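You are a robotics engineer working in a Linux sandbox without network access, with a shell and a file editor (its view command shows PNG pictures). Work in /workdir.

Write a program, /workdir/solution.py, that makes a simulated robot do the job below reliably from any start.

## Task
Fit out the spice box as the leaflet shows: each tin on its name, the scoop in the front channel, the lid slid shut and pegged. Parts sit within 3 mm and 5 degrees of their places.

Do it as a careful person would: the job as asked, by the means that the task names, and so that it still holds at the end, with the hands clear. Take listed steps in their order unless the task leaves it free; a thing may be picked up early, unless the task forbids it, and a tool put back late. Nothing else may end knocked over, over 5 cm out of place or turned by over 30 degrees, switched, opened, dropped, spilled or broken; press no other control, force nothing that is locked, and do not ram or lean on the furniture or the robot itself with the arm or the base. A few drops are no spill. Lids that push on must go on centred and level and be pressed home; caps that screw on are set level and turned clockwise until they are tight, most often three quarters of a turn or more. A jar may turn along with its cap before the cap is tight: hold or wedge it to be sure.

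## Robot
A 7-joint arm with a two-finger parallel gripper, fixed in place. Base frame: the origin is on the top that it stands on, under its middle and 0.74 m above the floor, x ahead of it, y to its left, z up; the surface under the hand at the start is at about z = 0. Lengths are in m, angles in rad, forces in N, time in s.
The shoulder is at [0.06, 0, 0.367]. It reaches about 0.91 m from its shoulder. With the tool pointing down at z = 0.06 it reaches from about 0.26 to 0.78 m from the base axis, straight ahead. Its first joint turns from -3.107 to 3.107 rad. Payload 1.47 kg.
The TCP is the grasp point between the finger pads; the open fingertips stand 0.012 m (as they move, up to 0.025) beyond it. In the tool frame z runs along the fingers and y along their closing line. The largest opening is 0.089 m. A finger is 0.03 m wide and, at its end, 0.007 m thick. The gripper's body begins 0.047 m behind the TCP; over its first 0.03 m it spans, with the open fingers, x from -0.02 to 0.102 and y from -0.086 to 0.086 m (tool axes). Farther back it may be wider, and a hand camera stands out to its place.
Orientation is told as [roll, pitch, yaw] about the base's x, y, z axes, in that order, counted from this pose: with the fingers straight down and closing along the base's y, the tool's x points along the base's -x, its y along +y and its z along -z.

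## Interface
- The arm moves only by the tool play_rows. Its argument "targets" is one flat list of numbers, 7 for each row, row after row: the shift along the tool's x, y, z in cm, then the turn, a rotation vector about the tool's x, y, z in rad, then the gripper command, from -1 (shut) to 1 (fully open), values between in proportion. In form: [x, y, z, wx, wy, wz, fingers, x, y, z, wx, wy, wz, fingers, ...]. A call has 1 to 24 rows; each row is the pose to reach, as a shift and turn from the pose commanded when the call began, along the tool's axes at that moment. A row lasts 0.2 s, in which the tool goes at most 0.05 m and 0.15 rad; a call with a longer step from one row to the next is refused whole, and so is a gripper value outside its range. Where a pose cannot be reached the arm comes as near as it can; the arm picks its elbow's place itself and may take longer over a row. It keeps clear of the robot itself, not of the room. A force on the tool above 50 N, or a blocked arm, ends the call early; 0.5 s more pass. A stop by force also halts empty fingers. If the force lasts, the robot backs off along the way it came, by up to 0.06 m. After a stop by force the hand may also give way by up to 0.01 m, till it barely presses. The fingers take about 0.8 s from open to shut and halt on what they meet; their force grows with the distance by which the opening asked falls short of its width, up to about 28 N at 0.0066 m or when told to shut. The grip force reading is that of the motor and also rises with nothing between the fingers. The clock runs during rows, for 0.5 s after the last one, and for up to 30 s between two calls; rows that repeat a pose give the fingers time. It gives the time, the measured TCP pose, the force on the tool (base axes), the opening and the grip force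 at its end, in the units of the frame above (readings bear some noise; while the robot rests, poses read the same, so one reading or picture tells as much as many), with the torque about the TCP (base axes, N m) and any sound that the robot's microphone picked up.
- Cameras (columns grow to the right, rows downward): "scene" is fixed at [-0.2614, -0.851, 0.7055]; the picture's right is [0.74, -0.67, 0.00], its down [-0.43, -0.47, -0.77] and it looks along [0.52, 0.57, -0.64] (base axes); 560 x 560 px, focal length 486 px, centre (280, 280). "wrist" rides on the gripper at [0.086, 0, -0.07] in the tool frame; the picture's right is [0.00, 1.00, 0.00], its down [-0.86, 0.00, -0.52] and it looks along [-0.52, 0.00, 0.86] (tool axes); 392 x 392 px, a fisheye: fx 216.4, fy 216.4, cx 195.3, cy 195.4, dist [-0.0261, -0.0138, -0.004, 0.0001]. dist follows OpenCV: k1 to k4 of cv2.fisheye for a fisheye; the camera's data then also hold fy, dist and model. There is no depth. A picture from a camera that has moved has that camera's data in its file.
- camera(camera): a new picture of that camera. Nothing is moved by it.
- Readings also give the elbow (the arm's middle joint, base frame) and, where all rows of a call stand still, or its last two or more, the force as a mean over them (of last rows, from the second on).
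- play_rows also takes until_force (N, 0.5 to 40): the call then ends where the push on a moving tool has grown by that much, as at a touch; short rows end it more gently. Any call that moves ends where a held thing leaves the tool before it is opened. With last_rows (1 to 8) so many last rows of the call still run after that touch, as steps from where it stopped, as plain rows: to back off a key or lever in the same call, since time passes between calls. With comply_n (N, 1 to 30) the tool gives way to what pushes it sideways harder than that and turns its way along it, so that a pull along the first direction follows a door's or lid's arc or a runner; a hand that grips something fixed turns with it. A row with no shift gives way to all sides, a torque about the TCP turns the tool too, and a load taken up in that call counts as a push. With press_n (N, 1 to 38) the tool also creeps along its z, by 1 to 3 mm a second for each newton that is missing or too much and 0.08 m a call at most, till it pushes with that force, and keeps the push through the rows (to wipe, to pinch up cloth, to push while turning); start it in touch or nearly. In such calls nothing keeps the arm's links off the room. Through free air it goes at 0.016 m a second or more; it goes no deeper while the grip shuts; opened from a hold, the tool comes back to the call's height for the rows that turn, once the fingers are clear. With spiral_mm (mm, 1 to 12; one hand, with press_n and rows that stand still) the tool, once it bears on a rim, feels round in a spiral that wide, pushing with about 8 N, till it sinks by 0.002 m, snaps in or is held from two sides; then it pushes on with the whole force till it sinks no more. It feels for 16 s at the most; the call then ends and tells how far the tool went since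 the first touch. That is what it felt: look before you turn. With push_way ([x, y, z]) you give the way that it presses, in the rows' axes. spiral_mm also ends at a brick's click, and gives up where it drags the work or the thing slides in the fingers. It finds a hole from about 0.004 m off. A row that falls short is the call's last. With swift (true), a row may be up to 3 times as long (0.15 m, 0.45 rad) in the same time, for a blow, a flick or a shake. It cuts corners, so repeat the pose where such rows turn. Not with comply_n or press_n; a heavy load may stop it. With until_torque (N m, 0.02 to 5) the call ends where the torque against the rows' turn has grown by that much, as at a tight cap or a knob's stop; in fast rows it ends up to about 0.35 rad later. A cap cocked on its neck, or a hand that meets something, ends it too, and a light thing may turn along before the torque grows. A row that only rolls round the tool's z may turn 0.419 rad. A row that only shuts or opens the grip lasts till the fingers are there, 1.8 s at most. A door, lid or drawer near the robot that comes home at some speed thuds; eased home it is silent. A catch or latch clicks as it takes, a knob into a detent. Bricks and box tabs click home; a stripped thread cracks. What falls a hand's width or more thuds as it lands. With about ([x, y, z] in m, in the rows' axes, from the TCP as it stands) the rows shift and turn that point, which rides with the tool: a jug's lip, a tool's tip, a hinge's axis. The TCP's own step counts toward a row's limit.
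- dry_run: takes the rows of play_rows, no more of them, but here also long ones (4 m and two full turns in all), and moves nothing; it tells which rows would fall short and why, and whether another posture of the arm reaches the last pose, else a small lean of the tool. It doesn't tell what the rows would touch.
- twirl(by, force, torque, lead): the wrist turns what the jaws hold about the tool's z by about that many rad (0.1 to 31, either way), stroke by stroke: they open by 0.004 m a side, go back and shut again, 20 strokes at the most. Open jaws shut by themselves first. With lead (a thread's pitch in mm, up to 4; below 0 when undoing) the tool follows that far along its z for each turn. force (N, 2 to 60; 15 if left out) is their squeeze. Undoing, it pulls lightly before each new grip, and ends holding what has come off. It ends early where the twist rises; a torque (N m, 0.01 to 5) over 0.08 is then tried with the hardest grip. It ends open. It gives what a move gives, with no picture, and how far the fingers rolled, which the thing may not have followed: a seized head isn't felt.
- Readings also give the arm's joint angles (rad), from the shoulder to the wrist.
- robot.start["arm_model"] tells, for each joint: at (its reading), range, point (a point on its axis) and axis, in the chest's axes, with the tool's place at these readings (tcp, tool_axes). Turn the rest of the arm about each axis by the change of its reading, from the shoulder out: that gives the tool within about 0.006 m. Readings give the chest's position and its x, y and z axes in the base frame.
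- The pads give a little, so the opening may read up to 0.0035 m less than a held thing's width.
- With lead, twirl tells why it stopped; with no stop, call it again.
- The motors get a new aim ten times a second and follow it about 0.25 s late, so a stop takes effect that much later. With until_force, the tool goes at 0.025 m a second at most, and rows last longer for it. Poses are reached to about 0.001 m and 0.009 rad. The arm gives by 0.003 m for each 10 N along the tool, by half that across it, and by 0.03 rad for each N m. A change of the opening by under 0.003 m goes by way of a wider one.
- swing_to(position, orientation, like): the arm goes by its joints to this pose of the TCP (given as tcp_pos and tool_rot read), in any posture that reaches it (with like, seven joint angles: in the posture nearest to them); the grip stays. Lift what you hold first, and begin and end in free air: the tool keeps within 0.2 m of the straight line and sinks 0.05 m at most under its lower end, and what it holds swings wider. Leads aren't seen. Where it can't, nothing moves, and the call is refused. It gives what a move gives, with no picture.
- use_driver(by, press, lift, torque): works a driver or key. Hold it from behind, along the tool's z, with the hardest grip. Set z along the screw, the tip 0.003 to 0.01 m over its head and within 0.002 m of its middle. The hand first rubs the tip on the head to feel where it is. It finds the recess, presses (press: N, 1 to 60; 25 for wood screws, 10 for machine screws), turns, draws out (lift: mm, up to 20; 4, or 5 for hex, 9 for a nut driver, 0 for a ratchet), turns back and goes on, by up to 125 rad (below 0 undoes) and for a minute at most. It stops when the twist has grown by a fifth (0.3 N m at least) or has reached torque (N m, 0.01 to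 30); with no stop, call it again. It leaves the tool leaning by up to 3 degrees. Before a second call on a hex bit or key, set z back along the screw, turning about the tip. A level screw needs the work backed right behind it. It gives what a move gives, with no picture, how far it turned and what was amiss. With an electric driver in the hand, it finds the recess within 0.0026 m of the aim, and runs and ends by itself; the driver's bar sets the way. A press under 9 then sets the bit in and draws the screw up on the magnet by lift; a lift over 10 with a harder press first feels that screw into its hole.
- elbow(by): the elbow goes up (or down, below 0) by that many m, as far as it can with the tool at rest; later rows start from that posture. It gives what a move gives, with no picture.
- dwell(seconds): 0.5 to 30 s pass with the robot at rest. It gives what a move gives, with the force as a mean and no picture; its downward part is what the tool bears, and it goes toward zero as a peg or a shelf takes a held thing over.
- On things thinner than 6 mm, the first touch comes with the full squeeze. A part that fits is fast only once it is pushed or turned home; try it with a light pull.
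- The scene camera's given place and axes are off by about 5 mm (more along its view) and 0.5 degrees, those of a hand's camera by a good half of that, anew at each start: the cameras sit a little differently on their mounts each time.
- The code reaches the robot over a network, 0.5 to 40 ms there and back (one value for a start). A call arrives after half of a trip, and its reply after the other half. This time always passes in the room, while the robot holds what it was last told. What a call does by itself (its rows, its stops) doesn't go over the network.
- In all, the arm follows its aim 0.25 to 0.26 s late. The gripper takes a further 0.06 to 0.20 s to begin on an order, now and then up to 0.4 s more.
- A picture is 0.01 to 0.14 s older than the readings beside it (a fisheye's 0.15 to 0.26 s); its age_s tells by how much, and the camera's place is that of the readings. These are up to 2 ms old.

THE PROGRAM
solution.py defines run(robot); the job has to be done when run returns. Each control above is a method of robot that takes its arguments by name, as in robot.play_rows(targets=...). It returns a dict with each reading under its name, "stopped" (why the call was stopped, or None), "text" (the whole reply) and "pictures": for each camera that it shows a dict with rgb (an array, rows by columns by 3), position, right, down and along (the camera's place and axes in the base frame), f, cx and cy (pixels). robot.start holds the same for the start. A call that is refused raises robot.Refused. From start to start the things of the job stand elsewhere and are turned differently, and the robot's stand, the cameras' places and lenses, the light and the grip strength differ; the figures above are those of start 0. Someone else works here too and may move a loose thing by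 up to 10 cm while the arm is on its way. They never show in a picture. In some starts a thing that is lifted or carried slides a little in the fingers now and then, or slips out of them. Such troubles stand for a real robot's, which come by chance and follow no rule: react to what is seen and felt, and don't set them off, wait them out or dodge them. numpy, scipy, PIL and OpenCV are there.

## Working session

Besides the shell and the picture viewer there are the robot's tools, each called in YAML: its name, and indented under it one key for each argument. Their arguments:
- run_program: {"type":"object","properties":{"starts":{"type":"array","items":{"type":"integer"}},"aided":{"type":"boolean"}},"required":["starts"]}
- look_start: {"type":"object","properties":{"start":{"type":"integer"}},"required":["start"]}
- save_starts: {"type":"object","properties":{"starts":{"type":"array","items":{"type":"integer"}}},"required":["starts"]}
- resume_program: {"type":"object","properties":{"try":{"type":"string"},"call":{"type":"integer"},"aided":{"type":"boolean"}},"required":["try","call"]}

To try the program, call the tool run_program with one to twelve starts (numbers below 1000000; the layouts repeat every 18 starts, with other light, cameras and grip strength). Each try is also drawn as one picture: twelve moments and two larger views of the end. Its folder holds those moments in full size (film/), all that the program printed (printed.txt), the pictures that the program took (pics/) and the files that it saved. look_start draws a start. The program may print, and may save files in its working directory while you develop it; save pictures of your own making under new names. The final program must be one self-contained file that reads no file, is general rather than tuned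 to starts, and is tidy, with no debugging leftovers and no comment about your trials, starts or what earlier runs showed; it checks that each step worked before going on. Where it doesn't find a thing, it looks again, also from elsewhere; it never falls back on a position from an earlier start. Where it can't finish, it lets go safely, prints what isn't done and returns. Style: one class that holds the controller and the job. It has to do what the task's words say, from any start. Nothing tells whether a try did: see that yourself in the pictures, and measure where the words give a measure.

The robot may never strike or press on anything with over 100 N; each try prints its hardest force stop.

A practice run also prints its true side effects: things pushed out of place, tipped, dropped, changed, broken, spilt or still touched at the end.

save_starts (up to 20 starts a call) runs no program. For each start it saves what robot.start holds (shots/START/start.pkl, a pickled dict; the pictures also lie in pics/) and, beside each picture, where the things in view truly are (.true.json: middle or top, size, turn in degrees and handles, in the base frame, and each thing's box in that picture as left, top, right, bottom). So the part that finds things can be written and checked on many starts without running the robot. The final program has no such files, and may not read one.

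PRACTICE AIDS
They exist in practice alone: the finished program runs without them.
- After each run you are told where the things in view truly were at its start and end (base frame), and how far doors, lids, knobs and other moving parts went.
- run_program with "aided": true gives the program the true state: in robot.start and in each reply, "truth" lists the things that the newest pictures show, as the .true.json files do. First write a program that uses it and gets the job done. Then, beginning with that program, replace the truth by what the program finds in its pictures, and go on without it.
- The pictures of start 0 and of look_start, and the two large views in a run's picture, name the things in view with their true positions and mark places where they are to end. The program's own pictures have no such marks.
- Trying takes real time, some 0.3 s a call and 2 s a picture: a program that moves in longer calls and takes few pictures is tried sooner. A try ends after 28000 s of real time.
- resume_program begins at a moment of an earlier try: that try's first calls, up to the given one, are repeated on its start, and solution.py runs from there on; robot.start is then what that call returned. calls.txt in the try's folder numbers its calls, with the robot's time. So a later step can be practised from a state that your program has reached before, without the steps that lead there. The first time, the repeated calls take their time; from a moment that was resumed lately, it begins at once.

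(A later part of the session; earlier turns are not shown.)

```bash
cd /workdir && cat src/geom.py src/arm.py
```

```text
"""Fit out the spice box: dividers, tins, scoop, sliding lid and peg."""
from contextlib import suppress
from functools import cache
from itertools import chain, islice, permutations, product
from operator import itemgetter
from types import SimpleNamespace

import cv2
import numpy as np
from scipy.ndimage import gaussian_filter1d
from scipy.spatial.transform import Rotation

MM = 1e-3
DEG = np.pi / 180
first = itemgetter(0)

# The hand's frame is the tool's, turned so that it matches the base frame when
# the fingers point down: z runs up the fingers, y along their closing line, and
# the camera stands out along -x.
FLIP = np.array([-1.0, 1.0, -1.0])
AXIS = np.array([0.06, 0.0])
OPEN = 0.0889
PLATE = (np.array([-0.14, -0.125, 0.07]), np.array([0.14, 0.225, 0.10]))

# Materials as log(R/G), log(G/B) and log brightness against the gripper's white body.
PAINTS = {
    'table': (-0.07, 0.035, -0.45), 'board': (0.19, 0.40, -0.1), 'wood': (0.36, 0.31, -0.5),
    'brass': (0.26, 0.82, -0.4), 'white': (0.02, 0.0, 0.2), 'black': (0.06, 0.0, -1.0),
    'red': (0.88, 0.10, -0.7), 'yellow': (0.24, 1.25, -0.3), 'purple': (0.40, -0.48, -0.6),
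    'green': (-0.44, 0.48, -0.6)}
# Tins by cell, in the leaflet's order: the back row, then the front row.
TINS = {'turmeric': 'yellow', 'chilli': 'red', 'cumin': 'wood',
        'kokum': 'purple', 'salt': 'white', 'coriander': 'green'}
# Each divider's length, the places of its notches and the height of the edge that they open to, in mm.
DIVIDERS = {'long divider': (164.6, (-28.5, 28.5), 44), 'short divider': (108, (0,), 0)}
CELLS = [(-3.5 + 57 * i, 17.1 + 28.5 * j) for j in (1, -1) for i in (-1, 0, 1)]


def frame(p=(0, 0, 0), yaw=0.0, pitch=0.0, roll=0.0):
    T = np.eye(4)
    T[:3, :3] = Rotation.from_euler('xyz', [roll, pitch, yaw]).as_matrix()
    T[:3, 3] = p
    return T


def mm(x=0.0, y=0.0, z=0.0, yaw=0.0, pitch=0.0, roll=0.0):
    """A frame given in millimetres and degrees."""
    return frame((x * MM, y * MM, z * MM), yaw * DEG, pitch * DEG, roll * DEG)


def twist(x):
    T = np.eye(4)
    T[:3, :3] = Rotation.from_rotvec(x[3:]).as_matrix()
    T[:3, 3] = x[:3]
    return T


def unit(vectors):
    return vectors / (np.linalg.norm(vectors, axis=-1, keepdims=True) + 1e-12)


def inv(T):
    return np.linalg.inv(T)


def apply(T, points):
    return points @ T[:3, :3].T + T[:3, 3]


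def angles(T):
    """Yaw, pitch and roll."""
    return Rotation.from_matrix(T[:3, :3]).as_euler('xyz')[::-1]


def turn_of(T):
    return np.arccos(np.clip((np.trace(T[:3, :3]) - 1) / 2, -1, 1))


def tilt_of(T):
    return np.arccos(np.clip(T[2, 2], -1, 1))


def lean_of(T):
    """The shortest turn from the vertical to a frame's z, as a rotation vector."""
    return np.cross((0, 0, 1), T[:3, 2]) / np.sinc(tilt_of(T) / np.pi)


def righted(T):
    """A frame with its lean taken out."""
    return frame(T[:3, 3], angles(twist(np.r_[0, 0, 0, -lean_of(T)]) @ T)[0])


def wrap(angle):
    return (angle + np.pi) % (2 * np.pi) - np.pi


def bearing(p):
    return np.arctan2(p[..., 1] - AXIS[1], p[..., 0] - AXIS[0])


def radius(p):
    return np.hypot(p[..., 0] - AXIS[0], p[..., 1] - AXIS[1])


def perch(way, out=0.33):
    """A point high over the table, at a bearing from the robot."""
    return np.array([AXIS[0] + out * np.cos(way), out * np.sin(way), 0.36])


def lattice(xs, ys, zs):
    return np.array([(x, y, z) for x in xs for y in ys for z in zs], float)


def ring(r, z, n, x=0.0, y=0.0):
    a = np.arange(n) * 2 * np.pi / n
    return np.stack([x + r * np.cos(a), y + r * np.sin(a), np.full(n, z, float)], 1)


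def outline(x0, x1, y0, y1, z):
    """The four sides of a level rectangle, without its corners."""
    return ([((x0 + 2, y, z), (x1 - 2, y, z)) for y in (y0, y1)]
            + [((x, y0 + 2, z), (x, y1 - 2, z)) for x in (x0, x1)])


def shape(lines=(), circles=(), blocks=(), drums=(), inside=(), outside=(), faces=(), step=10.0, period=360):
    """A thing's model from measures in mm, about the middle of its underside.

    Lines and circles (r, z, x) are its edges; those of faces (normal, lines) show only from
    in front. Blocks (low, high) and upright drums (r, z0, z1) are its body. Inside and outside
    list (points, paints) that should and should not be seen there. It looks the same after a
    turn by period degrees.
    """
    mid, half, normals = [], [], []
    for normal, group in [((0, 0, 0), lines), *faces]:
        for a, b in np.array(group, float):
            n = max(1, round(np.linalg.norm(b - a) / step))
            mid += [a + (b - a) * (k + 0.5) / n for k in range(n)]
            half += [(b - a) / (2 * n)] * n
            normals += [normal] * n
    for r, z, x in circles:
        rim = ring(r, 0, int(np.clip(r * 1.6, 8, 32)))
        mid += list(rim + (x, 0, z))
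        half += list(np.cross((0, 0, 1), rim) * 2.5 / len(rim))
        normals += [(0, 0, 0)] * len(rim)
    spots = [(np.array(points, float) * MM, paints.split(), sign)
             for sign, group in ((1, inside), (-1, outside)) for points, paints in group]
    hull = MM * np.vstack([(0, 0, 0), *mid, *(lattice(*zip(low, high)) for low, high in blocks),
                           *(ring(r, z, 16) for r, *ends in drums for z in ends)])
    return SimpleNamespace(mid=np.array(mid) * MM, half=np.array(half) * MM, normals=np.array(normals), spots=spots,
                           blocks=np.array(blocks, float) * MM, drums=np.array(drums, float) * MM,
                           period=period * DEG, hull=hull, middle=(hull.min(0) + hull.max(0)) / 2)


def slab(x, y, top):
    """A plain obstacle, by its half sides and the height of its top."""
    return shape(blocks=[((-x, -y, -300), (x, y, top))])


def box_shape(empty):
    lines = outline(-95.5, 95.5, -80.5, 80.5, 69)[:3] + outline(-86.6, 77, -71.6, 71.6, 69)[:3]
    lines += [((x, -68, 58.1), (x, 68, 58.1)) for x in (79.5, 95.5)]
    lines += [((-80, y, 54.2), (75, y, 54.2)) for y in (-37.5, -43.4)]
    inside = [(lattice((-70, -25, 25, 70), (-76, 76), (69,)), 'wood'),
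              (lattice((-91, 88), (-55, -20, 20, 55), (58,)), 'wood')]
    if empty:
        for (x, y), paint in zip(CELLS, TINS.values()):
            if paint != 'wood':
                lines += outline(x - 21, x + 21, y - 8, y + 8, 10.7)
                inside.append((lattice((x - 15, x, x + 15), (y - 4, y + 4), (11,)), paint + ' brass' * (paint == 'yellow')))
    walls = [((-95, 72, 0), (95, 80, 68.5)), ((-95, -80, 0), (95, -72, 68.5)), ((-95, -80, 0), (-87, 80, 68.5)),
             ((80, -80, 0), (95, 80, 57.5)), ((-87, -43, 0), (80, -38, 53.5)), ((-87, -72, 0), (80, -43, 37.5)),
             ((-95, -80, 0), (95, 80, 9.5))]
    return shape(lines, [(3.5, 58.1, 87.5)], walls, inside=inside, step=12)


def running(model, axis):
    """A model with only those of its edges that run along an axis."""
    keep = np.abs(model.half).argmax(1) == axis
    return SimpleNamespace(**{**vars(model), 'mid': model.mid[keep], 'half': model.half[keep], 'normals': model.normals[keep]})


def grown(model, by):
    """A model's body with a margin all round."""
    return SimpleNamespace(blocks=[(low - by, high + by) for low, high in model.blocks], drums=[drum + (by, -by, by) for drum in model.drums])


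def divider_shape(length, notches, mouth):
    end, back = length / 2, 44 - mouth
    cuts = np.r_[-end, [n + d for n in notches for d in (-3, 3)], end].reshape(-1, 2)
    lines = [((x, y - 0.6, 44), (x, y + 0.6, 44)) for x in (-end, end) for y in (-0.9, 0, 0.9)]
    for y in (-2.4, 2.4):
        lines += [((a + 3, y, mouth), (b - 3, y, mouth)) for a, b in cuts] + [((3 - end, y, back), (end - 3, y, back))]
        lines += [((x, y, 8), (x, y, 42)) for x in (-end, end)]
        lines += [((x, y, 22 + (mouth - 22) * 0.1), (x, y, 22 + (mouth - 22) * 0.8)) for x in cuts.ravel()[1:-1]]
    halves = [sorted((22, z + 0.3 - z / 73)) for z in (mouth, back)]
    blocks = [((a + 0.3, -2.1, z0), (b - 0.3, 2.1, z1)) for (z0, z1), spans in zip(halves, (cuts, [(-end, end)])) for a, b in spans]
    along = np.linspace(-end + 6, end - 6, 6)
    return shape(lines, blocks=blocks, period=180, inside=[(lattice(along, (0,), (6, 22, 40)), 'wood')],
                 outside=[(lattice((-end - 9, end + 9), (0,), (10, 25, 40)), 'wood'),
                          (np.r_[lattice(along[1:-1], (-22, 22), (30,)), lattice(along[1:-1], (0,), (-9, 53))], 'wood')])


def tin_shape(paint):
    paints = paint + ' brass' * (paint == 'yellow')
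    return shape(circles=[(23.3, 29.6, 0), (23.3, 0.4, 0), (6.6, 45.7, 0)], drums=[(23.4, 0.6, 29.5), (6.9, 34, 45.6)], period=0,
                 inside=[(np.r_[ring(17, 24, 10), ring(17, 7, 5)], paints), (ring(3, 43, 4), 'brass yellow')],
                 outside=[(np.r_[ring(33, 20, 12), ring(18, -9, 6), ring(18, 39, 6)], paint)])


def scoop_shape():
    """The scoop is shiny: a face that is seen aslant mirrors what the scoop lies on."""
    faces = [((0, 0, up), outline(-54.5, 19, -5.4, 5.4, 6 + 5.5 * up)[:3] + outline(20, 54.5, -10.3, 10.3, 6 + 6 * up)[:2]
              + [((20, 6.5 * side, 6 + 6 * up), (20, 10 * side, 6 + 6 * up)) for side in (-1, 1)]
              + [((55, -7, 0.8), (55, 7, 0.8))]) for up in (-1, 1)]
    faces += [((0, 0, 1), outline(23.4, 48, -7.9, 7.9, 12)[:3])]
    faces += [((0, side, 0), [((x0, y * side, z), (x1, y * side, z)) for x0, x1, y in ((-52, 17, 5.5), (22, 53, 10.4)) for z in (0.4, 11.6)]
               + [((x, y * side, 2), (x, y * side, 10)) for x, y in ((-54.5, 5.5), (54.5, 10.4))]) for side in (-1, 1)]
    return shape(faces=faces, step=6,
                 blocks=[((-54, -5.1, 1), (20, 5.1, 11)), ((20.5, -10, 0.4), (54.5, 10, 1.4)),
                         ((20.5, -10, 0.4), (54.2, -9, 11.6)), ((20.5, 9, 0.4), (54.2, 10, 11.6))],
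                 inside=[(lattice(range(-48, 20, 12), (0,), (7,)), 'black table white'),
                         (np.r_[lattice((26, 37, 49), (-6, 0, 6), (7,)), lattice(range(-48, 20, 12), (0,), (7,))], 'black')],
                 outside=[(np.r_[lattice(range(-48, 10, 14), (-14, 14), (7,)), lattice((28, 46), (-20, 20), (7,))], 'black'),
                          (lattice((-64, 64), (0,), (7,)), 'black')])


SHAPES = {
    'empty box': box_shape(True),
    'box': box_shape(False),
    **{name: divider_shape(*measures) for name, measures in DIVIDERS.items()},
    'scoop': scoop_shape(),
    'lid': shape(outline(-90, 93.7, -75, 75, 5)[:2] + [((93.7, -72, 5), (93.7, 72, 5)), ((-93.7, -68, 3), (-93.7, 68, 3))],
                 [(10.1, 26.7, 0), (3.5, 5, 85.2)], [((-90, -74.5, 0), (93.3, 74.5, 4.6))], [(10.4, 14, 26.6)], step=12, period=180,
                 inside=[(lattice((-82, -40, 40, 76), (-64, -30, 30, 64), (5,)), 'wood'), (ring(5, 26, 5), 'brass yellow')],
                 outside=[(np.r_[lattice((-60, 0, 60), (-83, 83), (5,)), lattice((-102, 102), (-50, 0, 50), (5,))], 'wood')]),
    'peg': shape(circles=[(6.35, 35.2, 0), (6.3, 18.8, 0), (2, 1, 0)], drums=[(6.9, 19.2, 34.8), (3, 2, 18)], period=0,
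                 inside=[(np.r_[ring(3, 33, 4), ring(3, 24, 4)], 'brass yellow board'),
                         (np.r_[ring(3, 33, 4), ring(3, 24, 4), ring(1, 15, 2), ring(1, 8, 2)], 'brass yellow')],
                 outside=[(ring(17, 30, 8), 'brass yellow')]),
    'block': shape(outline(-15, 15, -15, 15, 19), [(3.5, 19, 0)], [((-15, -15, 0), (15, 15, 18.6))], step=6, period=90,
                   inside=[(ring(10, 19, 8), 'board')], outside=[(ring(1, 19, 3), 'board table')]),
    'leaflet': shape([((-200, -96, 1), (200, -96, 1))], step=25,
                     blocks=[((-214, -96 + 0.725 * z, z), (214, 100, z + 27)) for z in range(0, 265, 27)],
                     inside=[([(x, -96 + 0.725 * z, z) for x in (-200, 200) for z in (10, 60, 110, 160)], 'white'),
                             (lattice(range(-180, 181, 40), (-89,), (10,)), 'white'),
                             (lattice(range(-180, 181, 40), (-110,), (1,)), 'table board')],
                     outside=[([(x, -96 + 0.725 * z, z) for x in (-222, 222) for z in (10, 60)], 'white')]),
    **{name: tin_shape(paint) for name, paint in TINS.items()}}

CLIPS = {name: shape(blocks=[((x - 6.5, -9, 0), (x + 6.5, 9, 13)) for x in (-at, at)]) for name, at in zip(DIVIDERS, (60, 35))}
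WALL = shape(blocks=[((0, -2000, 0), (500, 2000, 800))])
SOLID_BOX = slab(95.5, 80.5, 69)
TABLE = (slab(1000, 1000, -1), np.eye(4))
ROBOT = (shape(blocks=[np.array(PLATE) / MM]), np.eye(4))

# Per kind of part: the opening to come down with, the width held and the opening that lets go.
JAWS = {'long divider': (0.022, 0.0048, 0.012), 'short divider': (0.022, 0.0048, 0.012),
        'scoop': (0.026, 0.012, 0.0152), 'lid': (0.040, 0.021, 0.036), 'peg': (0.026, 0.014, 0.024),
        **dict.fromkeys(TINS, (0.030, 0.014, 0.019))}
# The job's steps: each part and its place in the box's frame.
STEPS = [('long divider', mm(-3.5, 17.1, 10)), ('short divider', mm(-32, 17.1, 10, 90)), ('short divider', mm(25, 17.1, 10, 90)),
         *[(name, mm(x, y, 10)) for name, (x, y) in zip(TINS, CELLS)],
         ('scoop', mm(-3.5, -57.5, 38)), ('lid', mm(2.3, 0, 58.1)), ('peg', mm(87.5, 0, 43.1))]
RUN_UP = 0.19

KINDS = {'long divider': 'divider', 'short divider': 'divider', 'scoop': 'scoop', 'lid': 'lid', 'peg': 'peg', **dict.fromkeys(TINS, 'tin')}
# (pitch, roll) in degrees: the ways that each kind rests on a flat top, and others in which it may lean on something.
RESTS = {'divider': [(0, 0), (0, 90)], 'tin': [(0, 0), (90, 0), (136, 0), (180, 0)], 'lid': [(0, 0)],
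         'scoop': [(0, 0), (0, 90), (0, -90), (0, 180)], 'peg': [(0, 0), (90, 0), (180, 0)]}
LEANS = {'divider': [(p, r) for p in (0, -16, 16, -35, 35) for r in (0, 30, 60, 90) if p or r % 90] + [(-90, 0), (90, 0)],
         'tin': [(25, 0), (55, 0)], 'lid': [(12, 0), (28, 0), (0, 12), (0, 28)],
         'scoop': [(p, r) for p in (-22, 22) for r in (0, -90, 90, 180)], 'peg': [(30, 0), (60, 0)]}


def laid(name, pitch, roll, z=0.0):
    """A part's pose at some angles in degrees, with its middle over the origin and its lowest point at z mm."""
    T = mm(pitch=pitch, roll=roll)
    T[:3, 3] = (*-apply(T, SHAPES[name].middle)[:2], z * MM - apply(T, SHAPES[name].hull)[:, 2].min())
    return T


def pinches(name, pose):
    """(cost, frame, width, twists) for each place where a part can be held as it lies.

    The frame lies midway between the pads, its y along their closing line. By the twists
    (degrees) that line may be off about x, for the pads to square the part as they shut.
    """
    kind = KINDS[name]
    if kind == 'divider':
        end = SHAPES[name].hull[:, 0].max() / MM
        xs = [side * x for x in ((0, 14) if end > 60 else (16,)) + (end - 26, end - 14) for side in (-1, 1)]
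        yaw, pitch, roll = angles(pose)
        flat, steep = abs(np.sin(roll)), abs(np.cos(roll))
        lower_edge = inv(pose) @ frame(apply(pose, SHAPES[name].middle), yaw, pitch) @ mm(z=2.4 * flat - 22 * steep)
        return ([(abs(x) / 100, mm(x, 0, z), 0.0048, (0,)) for x in set(xs) for z in (10, 22, 34)]
< truncated lines 296-301 >
...4, 0.014), (0, 30, 0.014)]}
    lengthwise = [(1.5, mm(z=18, roll=90), 0.036, (0,))] * (kind == 'peg')
    return [(cost, mm(z=z, yaw=yaw), width, (0,)) for cost, z, width in rounds[kind] for yaw in range(0, 180, 15)] + lengthwise


@cache
def landings(name):
    """The costs and the poses of the ways to let a part go on the table; a cost tells the work that is left after it.

    A divider that stands on end leans on a wall of the box, which is taken to begin at x = 0.
    """
    kind = KINDS[name]
    if kind == 'divider':
        ways = [(0, laid(name, 0, 0))] + [(10, laid(name, 0, side * roll)) for roll in (70, 90, 110, 180) for side in (-1, 1)]
        lean = 7 if name == 'long divider' else 12
        ways += [(4, mm(-2.5 - 69 * np.tan(lean * DEG), 0, 0.5, pitch=lean) @ mm(yaw=yaw) @ laid(name, pitch, 0)) for pitch in (-90, 90) for yaw in (-90, 90)]
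    elif kind == 'scoop':
        rolls = {0: 0, 20: 0.4, 40: 1, 90: 6, 105: 6.5, 115: 7, 180: 13}
        ways = [(cost + pitch / 25, laid(name, pitch, sign * roll)) for roll, cost in rolls.items() for sign in (-1, 1) for pitch in (0, 10, 20)]
    else:
        tilts = {'tin': {0: 0, 12: 0.3, 24: 0.6, 36: 1.2, 75: 6.5, 90: 6, 105: 6.5, 136: 12}, 'lid': {0: 0},
                 'peg': {60: 1, 75: 0.4, 90: 0, 105: 0.4, 120: 1}}[kind]
        ways = [(cost, laid(name, tilt, 0) @ mm(yaw=yaw)) for tilt, cost in tilts.items() for yaw in range(0, 360 if tilt else 1, 15)]
    return tuple(map(np.array, zip(*ways)))


def on_end(name, T):
    return KINDS[name] == 'divider' and abs(T[2, 0]) > 0.9


def grip(T, width, wide, held=None):
    """A way to take a part: the hand's pose in its frame before and after the fingers shut, and their openings."""
    return SimpleNamespace(T=T, held=T if held is None else held, width=width, wide=wide)


def within(points, things, margin):
    """Which points lie inside the things, these being grown by a margin."""
    out = np.zeros(len(points), bool)
    for model, pose in things:
        local = apply(inv(pose), points)
        for low, high in model.blocks:
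            out |= ((local > low - margin) & (local < high + margin)).all(1)
        for r, z0, z1 in model.drums:
            out |= (np.hypot(*local[:, :2].T) < r + margin) & (local[:, 2] > z0 - margin) & (local[:, 2] < z1 + margin)
    return out


def plate_gap(points):
    """How far the nearest of these points is from the robot's plate, seen from above."""
    over = np.maximum(PLATE[0][:2] - points[..., :2], points[..., :2] - PLATE[1][:2])
    return (np.linalg.norm(np.maximum(over, 0), axis=-1) + np.minimum(over.max(-1), 0)).min(-1)


def finger_reach(opening):
    """How far the fingertips stand beyond the TCP, in mm; they move on an arc."""
    return np.sqrt(55 ** 2 - max(opening / 2 / MM - 9, 0) ** 2) - 30


@cache
def hand_points(opening):
    """Points all over the fingers, the gripper's body and the camera, in the hand's frame."""
    w, tip, across = opening / 2 / MM, -finger_reach(opening), np.linspace(-15, 15, 7)
    return MM * np.vstack([
        lattice(across, (-w - 7, -w, w, w + 7), (tip, tip + 5)),
        lattice(across, (-w - 14.5, -w - 7, -w, w, w + 7, w + 14.5), tip + np.arange(9, 42, 8)),
        lattice((-15, 15), (-w - 38, -w - 20, w + 20, w + 38), (33, 47)),
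        lattice((-33, 0, 33), (-57, 0, 57), (47, 80, 120, 160, 220, 270)), lattice((-108, -75, -45), (-26, 0, 26), (43, 70, 95))])


class Trouble(Exception):
    """A step did not go as planned."""
    def __init__(self, robot):
        self.robot = robot
        self.state = robot.start
        self.opening = OPEN
        self.mount = np.eye(4)      # correction of the wrist camera's given frame
        self.box = None
        self.room = []              # (model, pose) of the leaflet and the walls, once seen
        self.fitted = []            # (model, pose in the box's frame)
        self.boards = []            # (model, pose)
        self.clips = []             # (model, pose) of the holders that dividers were taken from
        self.overview = []
        self.emptied = []           # spots that were cleared after the overview was taken
        self.parked = []            # spots where a part was laid down or lost since
        self.blocked = []           # poses of the hand at which taking a part has failed
        self.held = None            # name of the part in the fingers
        self.grasp = None           # how it was taken
        self.gripped = None         # its pose in the hand's frame, as taken
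        self.carried = None         # the same as last measured
        self.standing = None        # pose of a divider that was stood on end
        self.ceiling = 0.0          # height to keep above meanwhile
        self.last_seen = None       # where the part of this step left the fingers

    # --------------------------------------------------------------------- arm

    @property
    def hand(self):
        return frame(self.state['tcp_pos'], *self.state['tool_rot'][::-1])

    def rows(self, poses):
        back, out, turn = inv(self.hand), [], np.zeros(3)
        for T in poses:
            step = back @ T
            short = Rotation.from_matrix(step[:3, :3]).as_rotvec()
            long = short * (1 - 2 * np.pi / max(np.linalg.norm(short), 1e-6))
            turn = min(short, long, key=lambda w: np.linalg.norm(w - turn)) if short.any() else short
            out += [*(100 * FLIP * step[:3, 3]), *(FLIP * turn), 2 * self.opening / OPEN - 1]
        return [float(v) for v in out]

    def play(self, poses, **options):
        """Run the poses as rows; False if the call was stopped."""
        self.state = self.robot.play_rows(targets=self.rows(poses), **options)
        if self.held and (self.state['width'] < 0.5 * self.grasp.width or 'left the tool' in (self.state['stopped'] or '')):
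            raise Trouble(f'the {self.part_with()} slipped out of the fingers')
        return not self.state['stopped']

    def part_with(self):
        """Note that the held part is no longer in the fingers, and where that happened; returns its name."""
        name, self.held = self.held, None
        self.last_seen = apply(self.hand @ self.carried, SHAPES[name].middle) * (1, 1, 0)
        self.parked.append(self.last_seen)
        return name

    def route(self, goals, height=None, step=0.04, turn=0.12):
        """Poses along the way to each goal: round the robot's column, with the wrist turning the way it is free to.

        With a height, the hand rises to it before it goes across. Its lean changes straight
        from one direction to the other, since a lean that circles would wind the wrist up.
        """
        def numbers(T, near):
            local = frame(yaw=-bearing(T[:3, 3])) @ T
            return np.r_[T[:3, 3], near + wrap(angles(righted(local))[0] - near), lean_of(local)[:2]]

        def turns(leg):
            about_z = Rotation.from_rotvec(np.outer(bearing(leg), (0, 0, 1))), Rotation.from_rotvec(np.outer(leg[:, 3], (0, 0, 1)))
            return about_z[0] * Rotation.from_rotvec(np.c_[leg[:, 4:], np.zeros(len(leg))]) * about_z[1]

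        joints = self.state['joint angles']
        here, poses = numbers(self.hand, np.pi - joints[4] - joints[6]), []
        for T in goals:
            goal = numbers(T, np.pi)
            if abs(wrap(goal[3] - here[3])) < 0.1:
                goal = numbers(T, here[3])
            stops = [goal]
            if height and (np.hypot(*(goal - here)[:2]) > 0.02 or np.abs(goal - here)[3:].max() > 0.2):
                stops = [np.r_[q[:2], max(q[2], height), q[3:]] for q in (here, goal)] + stops
            for stop in stops:
                leg = np.linspace(here, stop, 61)
                if np.hypot(*(stop - here)[:2]) > 0.1:
                    least = np.minimum(np.linspace(radius(here), radius(stop), 61) + 0.1 * np.sin(np.linspace(0, np.pi, 61)), 0.25)
                    leg[:, :2] = AXIS + (leg[:, :2] - AXIS) * np.maximum(1, least / radius(leg))[:, None]
                gaps = np.linalg.norm(np.diff(leg[:, :3], axis=0), axis=1) / step, (turns(leg[1:]) * turns(leg[:-1]).inv()).magnitude() / turn
                cost = np.r_[0, np.cumsum(np.maximum(*gaps))]
                for at in np.linspace(0, cost[-1], int(np.ceil(cost[-1] - 1e-6)) + 1)[1:]:
                    q = np.array([[np.interp(at, cost, column) for column in leg.T]])
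                    poses.append(twist(np.r_[q[0, :3], turns(q).as_rotvec()[0]]))
                here = stop
        return poses or [goals[-1]]

    def go(self, goal, height=None, step=0.04, rest=0, **options):
        """Move to a pose; False if something stopped the hand on the way."""
        poses = self.route([goal], height, min(step, 0.028) if self.held else step, 0.09 if self.held else 0.12)
        poses += poses[-1:] * rest
        while poses:
            n = len(poses) if len(poses) <= 24 else 20
            if not self.play(poses[:n], **options) or np.linalg.norm((self.hand - poses[n - 1])[:3, 3]) > 0.015:
                return False
            poses = poses[n:]
        return True

    def move(self, goal, height=None, **options):
        if not self.go(goal, height, **options):
            raise Trouble(f"the arm did not get to {np.round(goal[:3, 3], 3)}: {self.state['stopped'] or 'it fell short'}")

    def clear_height(self, goal):
        """The height at which the hand and its load pass over everything on the way to a goal, the leaflet too."""
        floor = max(self.ceiling, 0.115 if self.held == 'lid' else 0.085 if self.held else 0.1)
        points = np.vstack([hand_points(self.opening), self.load()])
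        height = max(floor - (points @ T[2, :3]).min() for T in [self.hand] + self.route([goal]))
        while height < 0.33 and any(self.collides(T, self.opening, self.room, 0.02, self.load())
                                    for T in self.route([goal], height, 0.02) if T[2, 3] > height - 0.001):
            height += 0.025
        return height

    def unwind(self, ways, out=0.33):
        """Swing to a pose high up at one of some bearings, with the elbow up and the wrist unwound."""
        for way in map(float, ways):
            with suppress(self.robot.Refused):
                self.state = self.robot.swing_to(position=[float(v) for v in perch(way, out)], orientation=[0, 0, float(wrap(way + np.pi))],
                                                 like=[way, -0.5, 0, 2.4, 0, 1.2, 0])
                return

    def straighten(self):
        """Bring a hand that leans far upright, and set the wrist right if it has flipped."""
        if tilt_of(self.hand) > 0.5:
            height = max(self.clear_height(righted(self.hand)), self.hand[2, 3])
            self.move(frame((0, 0, height - self.hand[2, 3])) @ righted(self.hand), height)
        if abs(self.state['joint angles'][4]) > 2:
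            way = bearing(self.box[:3, 3])
            self.move(frame(perch(way), angles(righted(self.hand))[0] + way - bearing(self.hand[:3, 3])), 0.36)
            self.unwind(way + np.array([0, 0.3, -0.3]))
            self.note('unwound', np.round(self.state['joint angles'], 2))

    def travel(self, goal):
        """A longer move above everything, which ends with the elbow up and comes down by feel."""
        if self.box is not None and turn_of(inv(goal) @ self.hand) > 0.2:
            self.straighten()
        height = self.clear_height(goal)
        above = frame((0, 0, max(0, height - goal[2, 3]))) @ goal
        if np.hypot(*(goal - self.hand)[:2, 3]) > 0.02 or turn_of(inv(goal) @ self.hand) > 0.2 or self.hand[2, 3] > above[2, 3]:
            self.move(above, height)
            side = np.cross([*(goal[:2, 3] - AXIS) / radius(goal[:3, 3]), 0], self.state['elbow'] - np.r_[AXIS, 0])[2]
            if abs(side) > 0.09 and radius((goal @ mm(z=250))[:3, 3]) > 0.23 and tilt_of(goal) < 0.5:
                self.state = self.robot.elbow(by=0.3)
        if np.linalg.norm((self.hand - goal)[:3, 3]) > 0.002:
            self.move(goal, step=0.015, until_force=4)

    def load(self):
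        """Points of the held part in the hand's frame."""
        return apply(self.carried, SHAPES[self.held].hull) if self.held else np.zeros((0, 3))

    def settle(self, goal, within=0.4 * MM):
        """Creep up on a pose until the readings agree with it."""
        for _ in range(7):
            free = self.go(goal, step=0.015, rest=2, until_force=4)
            miss = (self.hand - goal)[:3, 3]
            if np.linalg.norm(miss) > (0.01 if free else 0.004):
                raise Trouble(f"the hand did not get to {np.round(goal[:3, 3], 3)}: {self.state['stopped']}")
            if not free or np.abs(miss[:2]).max() < within and abs(miss[2]) < 2 * within and turn_of(inv(goal) @ self.hand) < 0.009:
                break

    def touch(self, goal, force, step=0.003):
        """Go slowly toward a pose; True if the hand met something."""
        met = not self.go(goal, step=step, until_force=force)
        self.play([self.hand] * 2)
        return met

    def fingers(self, opening):
        self.opening = opening
        self.play([self.hand])
        self.play([self.hand] * 2)

    def reachable(self, goals, opening):
        """Whether the arm can travel to the first of some poses and go on through the others."""
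        before, self.opening = self.opening, opening
        rows = self.rows(self.route(goals[:1], self.clear_height(goals[0]), 0.15, 0.7) + goals[1:])
        self.opening = before
        return len(rows) <= 24 * 7 and 'every row is in reach' in self.robot.dry_run(targets=rows)['text']

    def strain(self, T):
        """How awkward a pose is for the arm: 0 is easy, and from 10 on it is not worth asking for."""
        p, up, shoulder = T[:3, 3], T[:3, 2], np.r_[AXIS, 0.367]
        radial = np.r_[(p[:2] - AXIS) / radius(p), 0]
        reach = p + 0.247 * up - 0.076 * radial - shoulder
        span = np.linalg.norm(reach)
        steep = min(1.3, 0.22 - np.arcsin(reach[2] / span) + np.arccos(np.clip((span + 0.0347 / span) / 0.7024, -1, 1)))
        # Leaning toward the forearm's own line takes the wrist through its dead centre, where it may flip.
        inward = -up @ radial
        flips = inward > np.cos(steep) - 0.04 and abs(np.cross(radial, up)[2]) < 0.6 * inward
        out = radial if flips else np.cos(steep) * radial - (0, 0, np.sin(steep))
        out = out - up * (out @ up)
        out /= np.linalg.norm(out)
        wrist = p + 0.247 * up - 0.076 * out
        return (np.interp(np.arccos(np.clip(-out @ T[:3, 0], -1, 1)) / DEG, (90, 130, 152, 160), (0, 0.3, 2, 10))
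                + np.interp(np.linalg.norm(wrist - shoulder), (0.06, 0.09, 0.15, 0.61, 0.645, 0.655), (10, 1.5, 0, 0, 1, 10))
                + 4 * flips + 10 * within(wrist[None], self.room, 0.07)[0])

    @staticmethod
    def collides(T, opening, things, margin, load=np.zeros((0, 3))):
        return within(apply(T, np.vstack([hand_points(opening), load])), things, margin).any()
```

```bash
cd /workdir && sed -n 294,304p src/geom.py; cat src/see.py
```

```text
        lower_edge = inv(pose) @ frame(apply(pose, SHAPES[name].middle), yaw, pitch) @ mm(z=2.4 * flat - 22 * steep)
        return ([(abs(x) / 100, mm(x, 0, z), 0.0048, (0,)) for x in set(xs) for z in (10, 22, 34)]
                + [(0.5 + abs(x) / 40, lower_edge @ mm(x), round(0.044 * flat + 0.0048 * steep, 4), (0,))
                   for x in (0, -8, 8, -18, 18, -32, 32) if flat > 0.78 and abs(pitch) < 1])
    if kind == 'scoop':
        return [(abs(x + 11) / 20, mm(x, 0, 6, roll=roll), 0.012, (0, -14, 14, -24, 24))
                for x in (-40, -25, -11, 2) for roll in (0, 90)]
    rounds = {'tin': [(0, 19, 0.047), (0, 12, 0.047), (0.6, 41, 0.014)], 'lid': [(0, 21, 0.021)], 'peg': [(0, 24, 0.014), (0, 30, 0.014)]}
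    lengthwise = [(1.5, mm(z=18, roll=90), 0.036, (0,))] * (kind == 'peg')
    return [(cost, mm(z=z, yaw=yaw), width, (0,)) for cost, z, width in rounds[kind] for yaw in range(0, 180, 15)] + lengthwise

    # ---------------------------------------------------------------- pictures

    def develop(self, picture, hand, width):
        """A picture with its camera's frame and a map for each paint."""
        rgb = picture['rgb'].astype(np.float32)
        log = np.log(cv2.GaussianBlur(rgb, (0, 0), 0.6) + 6)
        hue = np.stack([log[..., 0] - log[..., 1], log[..., 1] - log[..., 2], log.mean(2)], 2)
        hue -= np.median(hue[350:385, 120:270], axis=(0, 1))
        apart = (hue[:, :, None] - np.array(list(PAINTS.values()), np.float32)) / (0.06, 0.12, 0.45)
        label = (apart ** 2).sum(3).argmin(2)
        gx, gy = (cv2.Sobel(log, -1, *way) / 8 for way in ((1, 0), (0, 1)))
        grain = np.dstack([(gx ** 2 - gy ** 2).sum(2), (2 * gx * gy).sum(2)]) / ((gx ** 2 + gy ** 2).sum(2, keepdims=True) + 0.08 ** 2)
        camera = np.eye(4)
        u, _, v = np.linalg.svd(np.array([picture['right'], picture['down'], picture['along']]).T)
        camera[:3, :3], camera[:3, 3] = u @ v, picture['position']
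        return SimpleNamespace(
            rgb=rgb, hue=hue, grain=cv2.GaussianBlur(grain, (0, 0), 0.8), camera=camera, hand=hand, width=width, dist=picture['dist'],
            focal=np.array([picture['f'], picture.get('fy', picture['f'])]), centre=np.array([picture['cx'], picture['cy']]),
            paint={name: cv2.GaussianBlur((label == k).astype(np.float32), (0, 0), 0.6) for k, name in enumerate(PAINTS)})

    def eye(self, view):
        return (view.camera @ self.mount)[:3, 3]

    def project(self, view, points, mount=None):
        c = apply(inv(view.camera @ (self.mount if mount is None else mount)), points)
        r = np.hypot(c[..., 0], c[..., 1]) + 1e-9
        a = np.arctan2(r, c[..., 2])
        bent = a * np.polyval([*view.dist[::-1], 1], np.minimum(a, 1.3) ** 2)
        return view.centre + view.focal * c[..., :2] * (bent / r)[..., None]

    @staticmethod
    def sample(image, pixels, how=cv2.INTER_LINEAR):
        flat = pixels.reshape(len(pixels), -1, 2).astype(np.float32)
        values = cv2.remap(image, flat[..., 0], flat[..., 1], how)
        return values.reshape(pixels.shape[:-1] + image.shape[2:])

    @staticmethod
    def hidden(eye, points, blocks, drums=()):
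        """Which points lie behind the blocks or drums, as seen from the eye."""
        ray = points - eye
        ray[np.abs(ray) < 1e-9] = 1e-9
        out = np.zeros(points.shape[:-1], bool)
        for low, high in blocks:
            a, b = (low - eye) / ray, (high - eye) / ray
            enter, leave = np.minimum(a, b).max(-1), np.maximum(a, b).min(-1)
            out |= (enter < leave) & (leave > 0) & (enter < 0.996)
        for r, z0, z1 in drums:
            a, b = (z0 - eye[2]) / ray[..., 2], (z1 - eye[2]) / ray[..., 2]
            level = (ray[..., :2] ** 2).sum(-1)
            nearest = -(ray[..., :2] @ eye[:2]) / level
            chord = np.sqrt(np.maximum(nearest ** 2 - (eye[:2] @ eye[:2] - (0.96 * r) ** 2) / level, 0))
            enter, leave = np.maximum(np.minimum(a, b), nearest - chord), np.minimum(np.maximum(a, b), nearest + chord)
            out |= (enter < leave) & (leave > 0) & (enter < 0.996)
        return out

    def in_sight(self, view, points, others=()):
        """Which points are in the picture and not behind the hand, the robot's plate or the other things."""
        eye, pixels = self.eye(view), self.project(view, points)
        seen = (np.abs(pixels - 195.5).max(-1) < 190) & (np.linalg.norm(pixels - 195.5, axis=-1) < 208)
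        w = view.width / 2
        hand = [((-0.017, w + 0.0003, -0.03), (0.017, w + 0.012, 0.06)), ((-0.017, -w - 0.012, -0.03), (0.017, -w - 0.0003, 0.06)),
                ((-0.018, w + 0.003, -0.002), (0.018, w + 0.025, 0.06)), ((-0.018, -w - 0.025, -0.002), (0.018, -w - 0.003, 0.06)),
                ((-0.03, -0.09, 0.04), (0.03, 0.09, 0.2))]
        for T, blocks, drums in [(view.hand, np.array(hand), ()), (np.eye(4), [PLATE], ())] + [(T, s.blocks, s.drums) for s, T in others]:
            seen &= ~self.hidden(apply(inv(T), eye), apply(inv(T), points), blocks, drums)
        return seen

    def backed(self, view, points, others):
        """Which points are seen against one of the other things, so that their paint tells nothing."""
        eye, out = self.eye(view), np.zeros(points.shape[:-1], bool)
        for model, T in others:
            out |= self.hidden(apply(inv(T), eye), apply(inv(T), eye + 2 * (points - eye)), model.blocks, model.drums)
        return out

    def edges(self, model, eye):
        """Middles and half spans of the edge pieces that the thing turns to an eye, in its own frame."""
        sight = (eye - model.middle) / np.linalg.norm(eye - model.middle)
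        shown = model.normals @ sight >= 0.62 * np.abs(model.normals).sum(1)
        mid, half = [model.mid[shown]], [model.half[shown]]
        for r, z0, z1 in model.drums:
            if np.hypot(*eye[:2]) > 1.2 * r + 0.3 * abs(eye[2] - z1):
                for side in (-1, 1):
                    a = np.arctan2(eye[1], eye[0]) + side * np.arccos(r / np.hypot(*eye[:2]))
                    mid.append(lattice([r * np.cos(a)], [r * np.sin(a)], np.linspace(z0, z1, 7)[1::2]))
                    half.append(np.tile((0, 0, (z1 - z0) / 7), (3, 1)))
        mid, half = np.vstack(mid), np.vstack(half)
        free = ~self.hidden(eye, mid, model.blocks, model.drums)
        return mid[free], half[free]

    def beside(self, model, points, eye):
        """Those of the points that an eye sees clear of the thing's outline."""
        body = grown(model, 0.0025)
        return points[~self.hidden(eye, eye + 2 * (points - eye), body.blocks, body.drums)]

    def trace(self, view, model, T, reach, others):
        """Look for the model's edges within reach pixels: points, pixels found, normals and weights."""
        mid, half = self.edges(model, apply(inv(T), self.eye(view)))
        span = apply(T, mid[:, None] + half[:, None] * np.linspace(-1, 1, 7)[:, None])
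        line = self.project(view, span)
        along = line[:, -1] - line[:, 0]
        keep = self.in_sight(view, span[:, ::3], others).all(1) & (np.linalg.norm(along, axis=1) > 0.3)
        mid, line, along = mid[keep], line[keep], along[keep]
        if not len(mid):
            return mid, np.zeros((0, 2)), np.zeros((0, 2)), np.zeros(0)
        normal = along[:, ::-1] * (-1, 1) / np.linalg.norm(along, axis=1)[:, None]
        s = np.arange(-reach - 1.75, reach + 1.76, 0.25)
        profile = self.sample(view.rgb, line[:, :, None] + normal[:, None, None] * s[:, None], cv2.INTER_CUBIC).mean(1)
        slope = 4 * np.linalg.norm(gaussian_filter1d(profile, 2.4, axis=1, order=1), axis=2)[:, 6:-6]
        before, at, after, s = slope[:, :-2], slope[:, 1:-1], slope[:, 2:], s[7:-7]
        merit = np.where((at >= before) & (at > after), np.sqrt(at) * np.exp(-0.5 * (s / reach) ** 2), 0)
        i, k = np.arange(len(mid)), merit.argmax(1)
        before, at, after = before[i, k], at[i, k], after[i, k]
        offset = s[k] + np.clip(0.125 * (before - after) / (before - 2 * at + after - 1e-9), -0.25, 0.25)
        weight = np.where(merit[i, k] > 0, np.clip((at - 1.5) / 6, 0, 1), 0)
        return mid, line[:, 3] + normal * offset[:, None], normal, weight

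    def fit(self, model, T, views, play, others=(), pivot=None, reaches=(3, 2, 1.5), singly=()):
        """Move the model onto its edges; play gives the likely error in mm and degrees along the pivot's axes.

        Given the poses that each view shows singly, the camera's mount is corrected until they agree.
        """
        pivot = T if pivot is None else pivot
        scale = np.r_[play, np.array([4, 4, 7, 0.4, 0.4, 0.4]) * bool(singly)] * np.tile(np.repeat([MM, DEG], 3), 2)
        free = np.flatnonzero(scale)
        mount, x = self.mount, np.zeros(12)

        def placed(x):
            return pivot @ twist((x * scale)[:6]) @ inv(pivot) @ T, mount @ twist((x * scale)[6:])

        def misses(x):
            pose, camera = placed(x)
            return np.concatenate([((self.project(v, apply(pose, mid), camera) - found) * normal).sum(1)
                                   for v, (mid, found, normal, _) in zip(views, traces)])

        for reach in reaches:
            traces = [self.trace(v, model, pose, reach, others) for v, pose in zip(views, singly or [placed(x)[0]] * len(views))]
            weight = np.concatenate([t[3] for t in traces])
            slopes = np.stack([misses(x + 0.01 * np.eye(12)[k]) - misses(x) for k in free], 1) / 0.01
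            for _ in range(6):
                miss = misses(x)
                w = weight / (1 + (miss / (0.25 * reach)) ** 2) / 0.6 ** 2
                x[free] -= np.linalg.solve(slopes.T @ (slopes * w[:, None]) + np.eye(len(free)), slopes.T @ (w * miss) + x[free])
            self.mount, singly = placed(x)[1], ()
        return placed(x)[0]

    def hits(self, model, T, views, others=()):
        """For each piece of an edge that is in sight, how clearly the pictures show it there."""
        out = []
        for view in views:
            mid, found, _, weight = self.trace(view, model, T, 1.5, others)
            out += list(np.minimum(1, 2 * weight) * (np.linalg.norm(found - self.project(view, apply(T, mid)), axis=1) < 0.8))
        return out

    def support(self, model, T, views, others=()):
        """How well the pictures bear a pose out, by edges and by paints, each from 0 to 1."""
        hits, shares = self.hits(model, T, views, others), []
        for points, paints, sign in model.spots:
            values = []
            for view in views:
                world = apply(T, points if sign > 0 else self.beside(model, points, apply(inv(T), self.eye(view))))
                if not len(world):
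                    continue
                shown = sum(self.sample(view.paint[p], self.project(view, world)) for p in paints)
                shown[self.backed(view, world, others if sign < 0 else ())] = 0.2
                values += list(shown[self.in_sight(view, world, others)])
            shares.append(np.mean(values) if values else 0.5)
        return (np.mean(hits), self.blend(model, shares)) if len(hits) >= 6 else (0.0, 0.0)

    @staticmethod
    def blend(model, shares):
        """One mark for the shares of each group of spots that show their paint."""
        inside = [0.05 + share for share, (_, _, sign) in zip(shares, model.spots) if sign > 0]
        outside = [1 - 0.8 * share for share, (_, _, sign) in zip(shares, model.spots) if sign < 0]
        return np.prod(inside, axis=0) ** (1 / len(inside)) * np.prod(outside, axis=0)

    def scan(self, model, rest, views, centre, reach, cell, others=(), most=3):
        """The likeliest poses within reach of a centre, for a thing that rests as given but for its yaw."""
        zenith = apply(inv(rest), rest[:3, 3] + (1e-4, 0, 5.0))
        mid, half = self.edges(model, zenith)
        mid, half = apply(rest, mid), half @ rest[:3, :3].T
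        level = np.abs(half[:, 2]) < 0.85 * np.linalg.norm(half, axis=1)
        mid, half = mid[level], half[level]
        probes = [(p, 'edge', 0, np.exp(-2j * (np.arctan2(h[1], h[0]) + np.pi / 2)) / len(mid)) for p, h in zip(mid, half)]
        for group, (points, paints, sign) in enumerate(model.spots, 1):
            points = points if sign > 0 else self.beside(model, points, zenith)
            probes += [(p, (sign, *paints), group, 1 / len(points)) for p in apply(rest, points)]
        places = np.array([probe[0] for probe in probes])
        layers = np.round(places[:, 2] / cell).astype(int)
        size = np.hypot(*places[:, :2].T).max()
        n, pad = int(reach / cell), int(size / cell) + 2
        ticks = np.arange(-n - pad, n + pad + 1) * cell
        ground = np.stack(np.meshgrid(centre[0] + ticks, centre[1] + ticks, [0.0]), -1)[:, :, 0]
        fields = {}
        for z in set(layers):
            plane = ground + (0, 0, z * cell)
            kinds = {probe[1] for probe, layer in zip(probes, layers) if layer == z}
            total, count = dict.fromkeys(kinds, 0), 0.25
            for view in views:
                pixels = self.project(view, plane)
                seen = self.in_sight(view, plane[::3, ::3], others).astype(np.float32)
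                seen = cv2.erode(cv2.resize(seen, plane.shape[:2]), np.ones((2, 2)))
                seen *= ((self.eye(view)[2] - z * cell) / np.linalg.norm(plane - self.eye(view), axis=2)).astype(np.float32) ** 2
                count = count + seen
                for kind in kinds:
                    if kind == 'edge':
                        flat = cv2.GaussianBlur(self.sample(view.rgb, pixels), (0, 0), 0.7)
                        gx, gy = cv2.Sobel(flat, -1, 1, 0) / 8, cv2.Sobel(flat, -1, 0, 1) / 8
                        value = ((gx + 1j * gy) ** 2).sum(2) / ((gx ** 2 + gy ** 2).sum(2) + 8.0 ** 2)
                    else:
                        value = self.sample(sum(view.paint[p] for p in kind[1:]), pixels)
                        if kind[0] < 0:
                            value[cv2.resize(self.backed(view, plane[::3, ::3], others).astype(np.uint8), plane.shape[:2]) > 0] = 0.2
                    total[kind] = total[kind] + seen * value
            fields.update({(z, kind): total[kind] / count for kind in kinds})
        period = model.period if tilt_of(rest) < 0.1 else 2 * np.pi
        best, best_yaw = np.full((2 * n + 1,) * 2, -1, np.float32), np.zeros((2 * n + 1,) * 2, np.float32)
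        for yaw in np.linspace(0, period, max(1, round(period * size / cell / 1.5)), endpoint=False):
            sums = np.zeros((len(model.spots) + 1, *best.shape), np.float32)
            corners = pad + np.round(apply(frame(yaw=yaw), places)[:, :2] / cell).astype(int)
            for (col, row), z, (_, kind, group, share) in zip(corners, layers, probes):
                patch = fields[z, kind][row:row + len(best), col:col + len(best)]
                sums[group] += patch * np.float32(share) if group else (patch * np.complex64(share * np.exp(-2j * yaw))).real
            score = (0.25 + sums[0]) * self.blend(model, sums[1:])
            best_yaw[score > best] = yaw
            best = np.maximum(best, score)
        found = []
        for _ in range(most):
            row, col = np.unravel_index(best.argmax(), best.shape)
            found.append((float(best[row, col]), frame(ground[pad + row, pad + col], best_yaw[row, col]) @ rest))
            cv2.circle(best, (int(col), int(row)), int(np.clip(0.5 * size, 0.01, 0.03) / cell), -1, -1)
        return found

    def strokes(self, view, things):
        """The straight edges in a picture, each as the rays to its two ends, but for those of some known things."""
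        camera, ticks = view.camera @ self.mount, np.arange(-1.5, 1.5, 0.005)
        flat = self.sample(view.rgb, self.project(view, apply(camera, lattice(ticks, ticks, [1]).reshape(len(ticks), -1, 3))), cv2.INTER_CUBIC)
        ends = cv2.createLineSegmentDetector().detect((22 * np.sqrt(flat[..., 0].clip(0, 134))).astype(np.uint8))[0].reshape(-1, 2, 2)
        rays = unit(np.dstack([ticks[0] + 0.005 * ends[..., ::-1], np.ones((len(ends), 2))]) @ camera[:3, :3].T)
        rays = rays[np.linalg.norm(ends[:, 0] - ends[:, 1], axis=1) > 14]
        corners = np.array([apply(T, lattice(*block.T)) for model, T in things for block in model.blocks])
        edges = corners[:, [(i, i + k) for i in range(8) for k in (1, 2, 4) if not i & k]].reshape(-1, 2, 3)
        off = np.abs(unit(edges - self.eye(view)) @ unit(np.cross(rays[:, 0], rays[:, 1])).T).max(1)
        return rays[off.min(0) > 0.006]

    def edginess(self, views, points, directions):
        """For each picture, how clearly it shows an edge at some points, running in some directions."""
        out = []
        for view in views:
            pixels = self.project(view, points)
            way = unit(self.project(view, points + 0.001 * directions) - pixels) @ (1, 1j)
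            out.append(-(self.sample(view.grain, pixels) @ (1, 1j) * np.conj(way) ** 2).real)
        return np.array(out)

    def free_edges(self, views, point, things):
        """Straight edges that two pictures place in free air near a point and all bear out, as their ends; the clearest first."""
        found = []
        for (a, rays), (b, others) in permutations([(view, self.strokes(view, things)) for view in views], 2):
            normals = unit(np.cross(others[:, 0], others[:, 1]))
            depth = (normals @ (self.eye(b) - self.eye(a))) / (rays @ normals.T)
            ends = self.eye(a) + (depth[..., None] * rays[:, :, None]).transpose(0, 2, 1, 3)
            seen = unit(ends.mean(2) - self.eye(b))
            good = (((seen - others[:, 0]) * (others[:, 1] - seen)).sum(2) > 0) & (depth > 0).all(1)
            good &= (np.linalg.norm(ends - point, axis=3) < 0.18).all(2) & (np.abs(unit(np.cross(rays[:, 0], rays[:, 1])) @ normals.T) < 0.99)
            found.append(ends[good])
        ends = np.vstack(found)
        along = ends[:, :1] + np.linspace(0.05, 0.95, 12)[:, None] * np.diff(ends, axis=1)
        merit = self.edginess(views, along, unit(np.diff(ends, axis=1))).mean(2).mean(0) * np.linalg.norm(ends[:, 0] - ends[:, 1], axis=1).clip(0, 0.09) ** 0.5
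        merit[within(along.reshape(-1, 3), things, 0.002).reshape(len(ends), -1).mean(1) > 0.5] = 0
        return ends[np.argsort(-merit)[:min(40, (merit > 0).sum())]]

    def shade(self, views, points):
        """The mean log brightness at some points."""
        values = [self.sample(v.hue, self.project(v, points))[self.in_sight(v, points), 2] for v in views]
        return np.mean(np.concatenate(values)) if sum(map(len, values)) else np.nan

    def greyest(self, T, view):
        """The scoop's pose, shifted to where its outline covers the least of the box's brown wood."""
        top = MM * np.vstack([lattice(range(-54, 20, 2), (-4.5, -2, 2, 4.5), (12,)), lattice(range(21, 34, 2), range(-9, 10, 3), (12,)),
                              lattice(range(34, 55, 2), range(-9, 10, 3), (1,))])
        shifts = MM * lattice(np.arange(-28, 28.1, 0.5), np.arange(-4, 4.1, 0.5), [0])
        brown = self.sample(view.hue, self.project(view, apply(T, shifts[:, None] + top)))[..., 0]
        return T @ frame(shifts[np.clip(brown, 0.1, 0.3).mean(1).argmin()])

    def notches_right(self, name, T, views):
        """A divider's pose, turned over if its notches show on the other edge."""
        _, notches, mouth = DIVIDERS[name]
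        spots = np.r_[lattice(notches, (-2.4, 2.4), 22 + (mouth - 22) * np.array([0.4, 0.6, 0.8])), lattice(notches, (0,), (mouth,))]
        trios = MM * (spots[:, None] + lattice((-7, 0, 7), (0,), (0,)))

        def contrast(pose):
            gaps = [0]
            for view in views:
                clear = ~self.hidden(apply(inv(pose), self.eye(view)), trios, SHAPES[name].blocks) & self.in_sight(view, apply(pose, trios), self.known())
                hue = self.sample(view.hue, self.project(view, apply(pose, trios)))[clear.all(1)]
                gaps += list(np.linalg.norm(hue[:, ::2] - hue[:, 1:2], axis=2).min(1))
            return np.mean(gaps) * (1.3 if tilt_of(pose) < 0.5 else 1)
        self.note('notches', round(contrast(T), 3), round(contrast(T @ mm(z=44, roll=180)), 3))
        return max(T, T @ mm(z=44, roll=180), key=contrast)

    def hole_last(self, T, views):
        """A lid's pose turned so that its x runs toward the end with the peg hole."""
        def dip(pose):
            return self.shade(views, apply(pose, MM * ring(1, 4, 4, 85))) - self.shade(views, apply(pose, MM * lattice([85], (-8, 8), [5])))
        return min(T, T @ mm(yaw=180), key=lambda pose: np.nan_to_num(dip(pose), nan=-0.25))
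```

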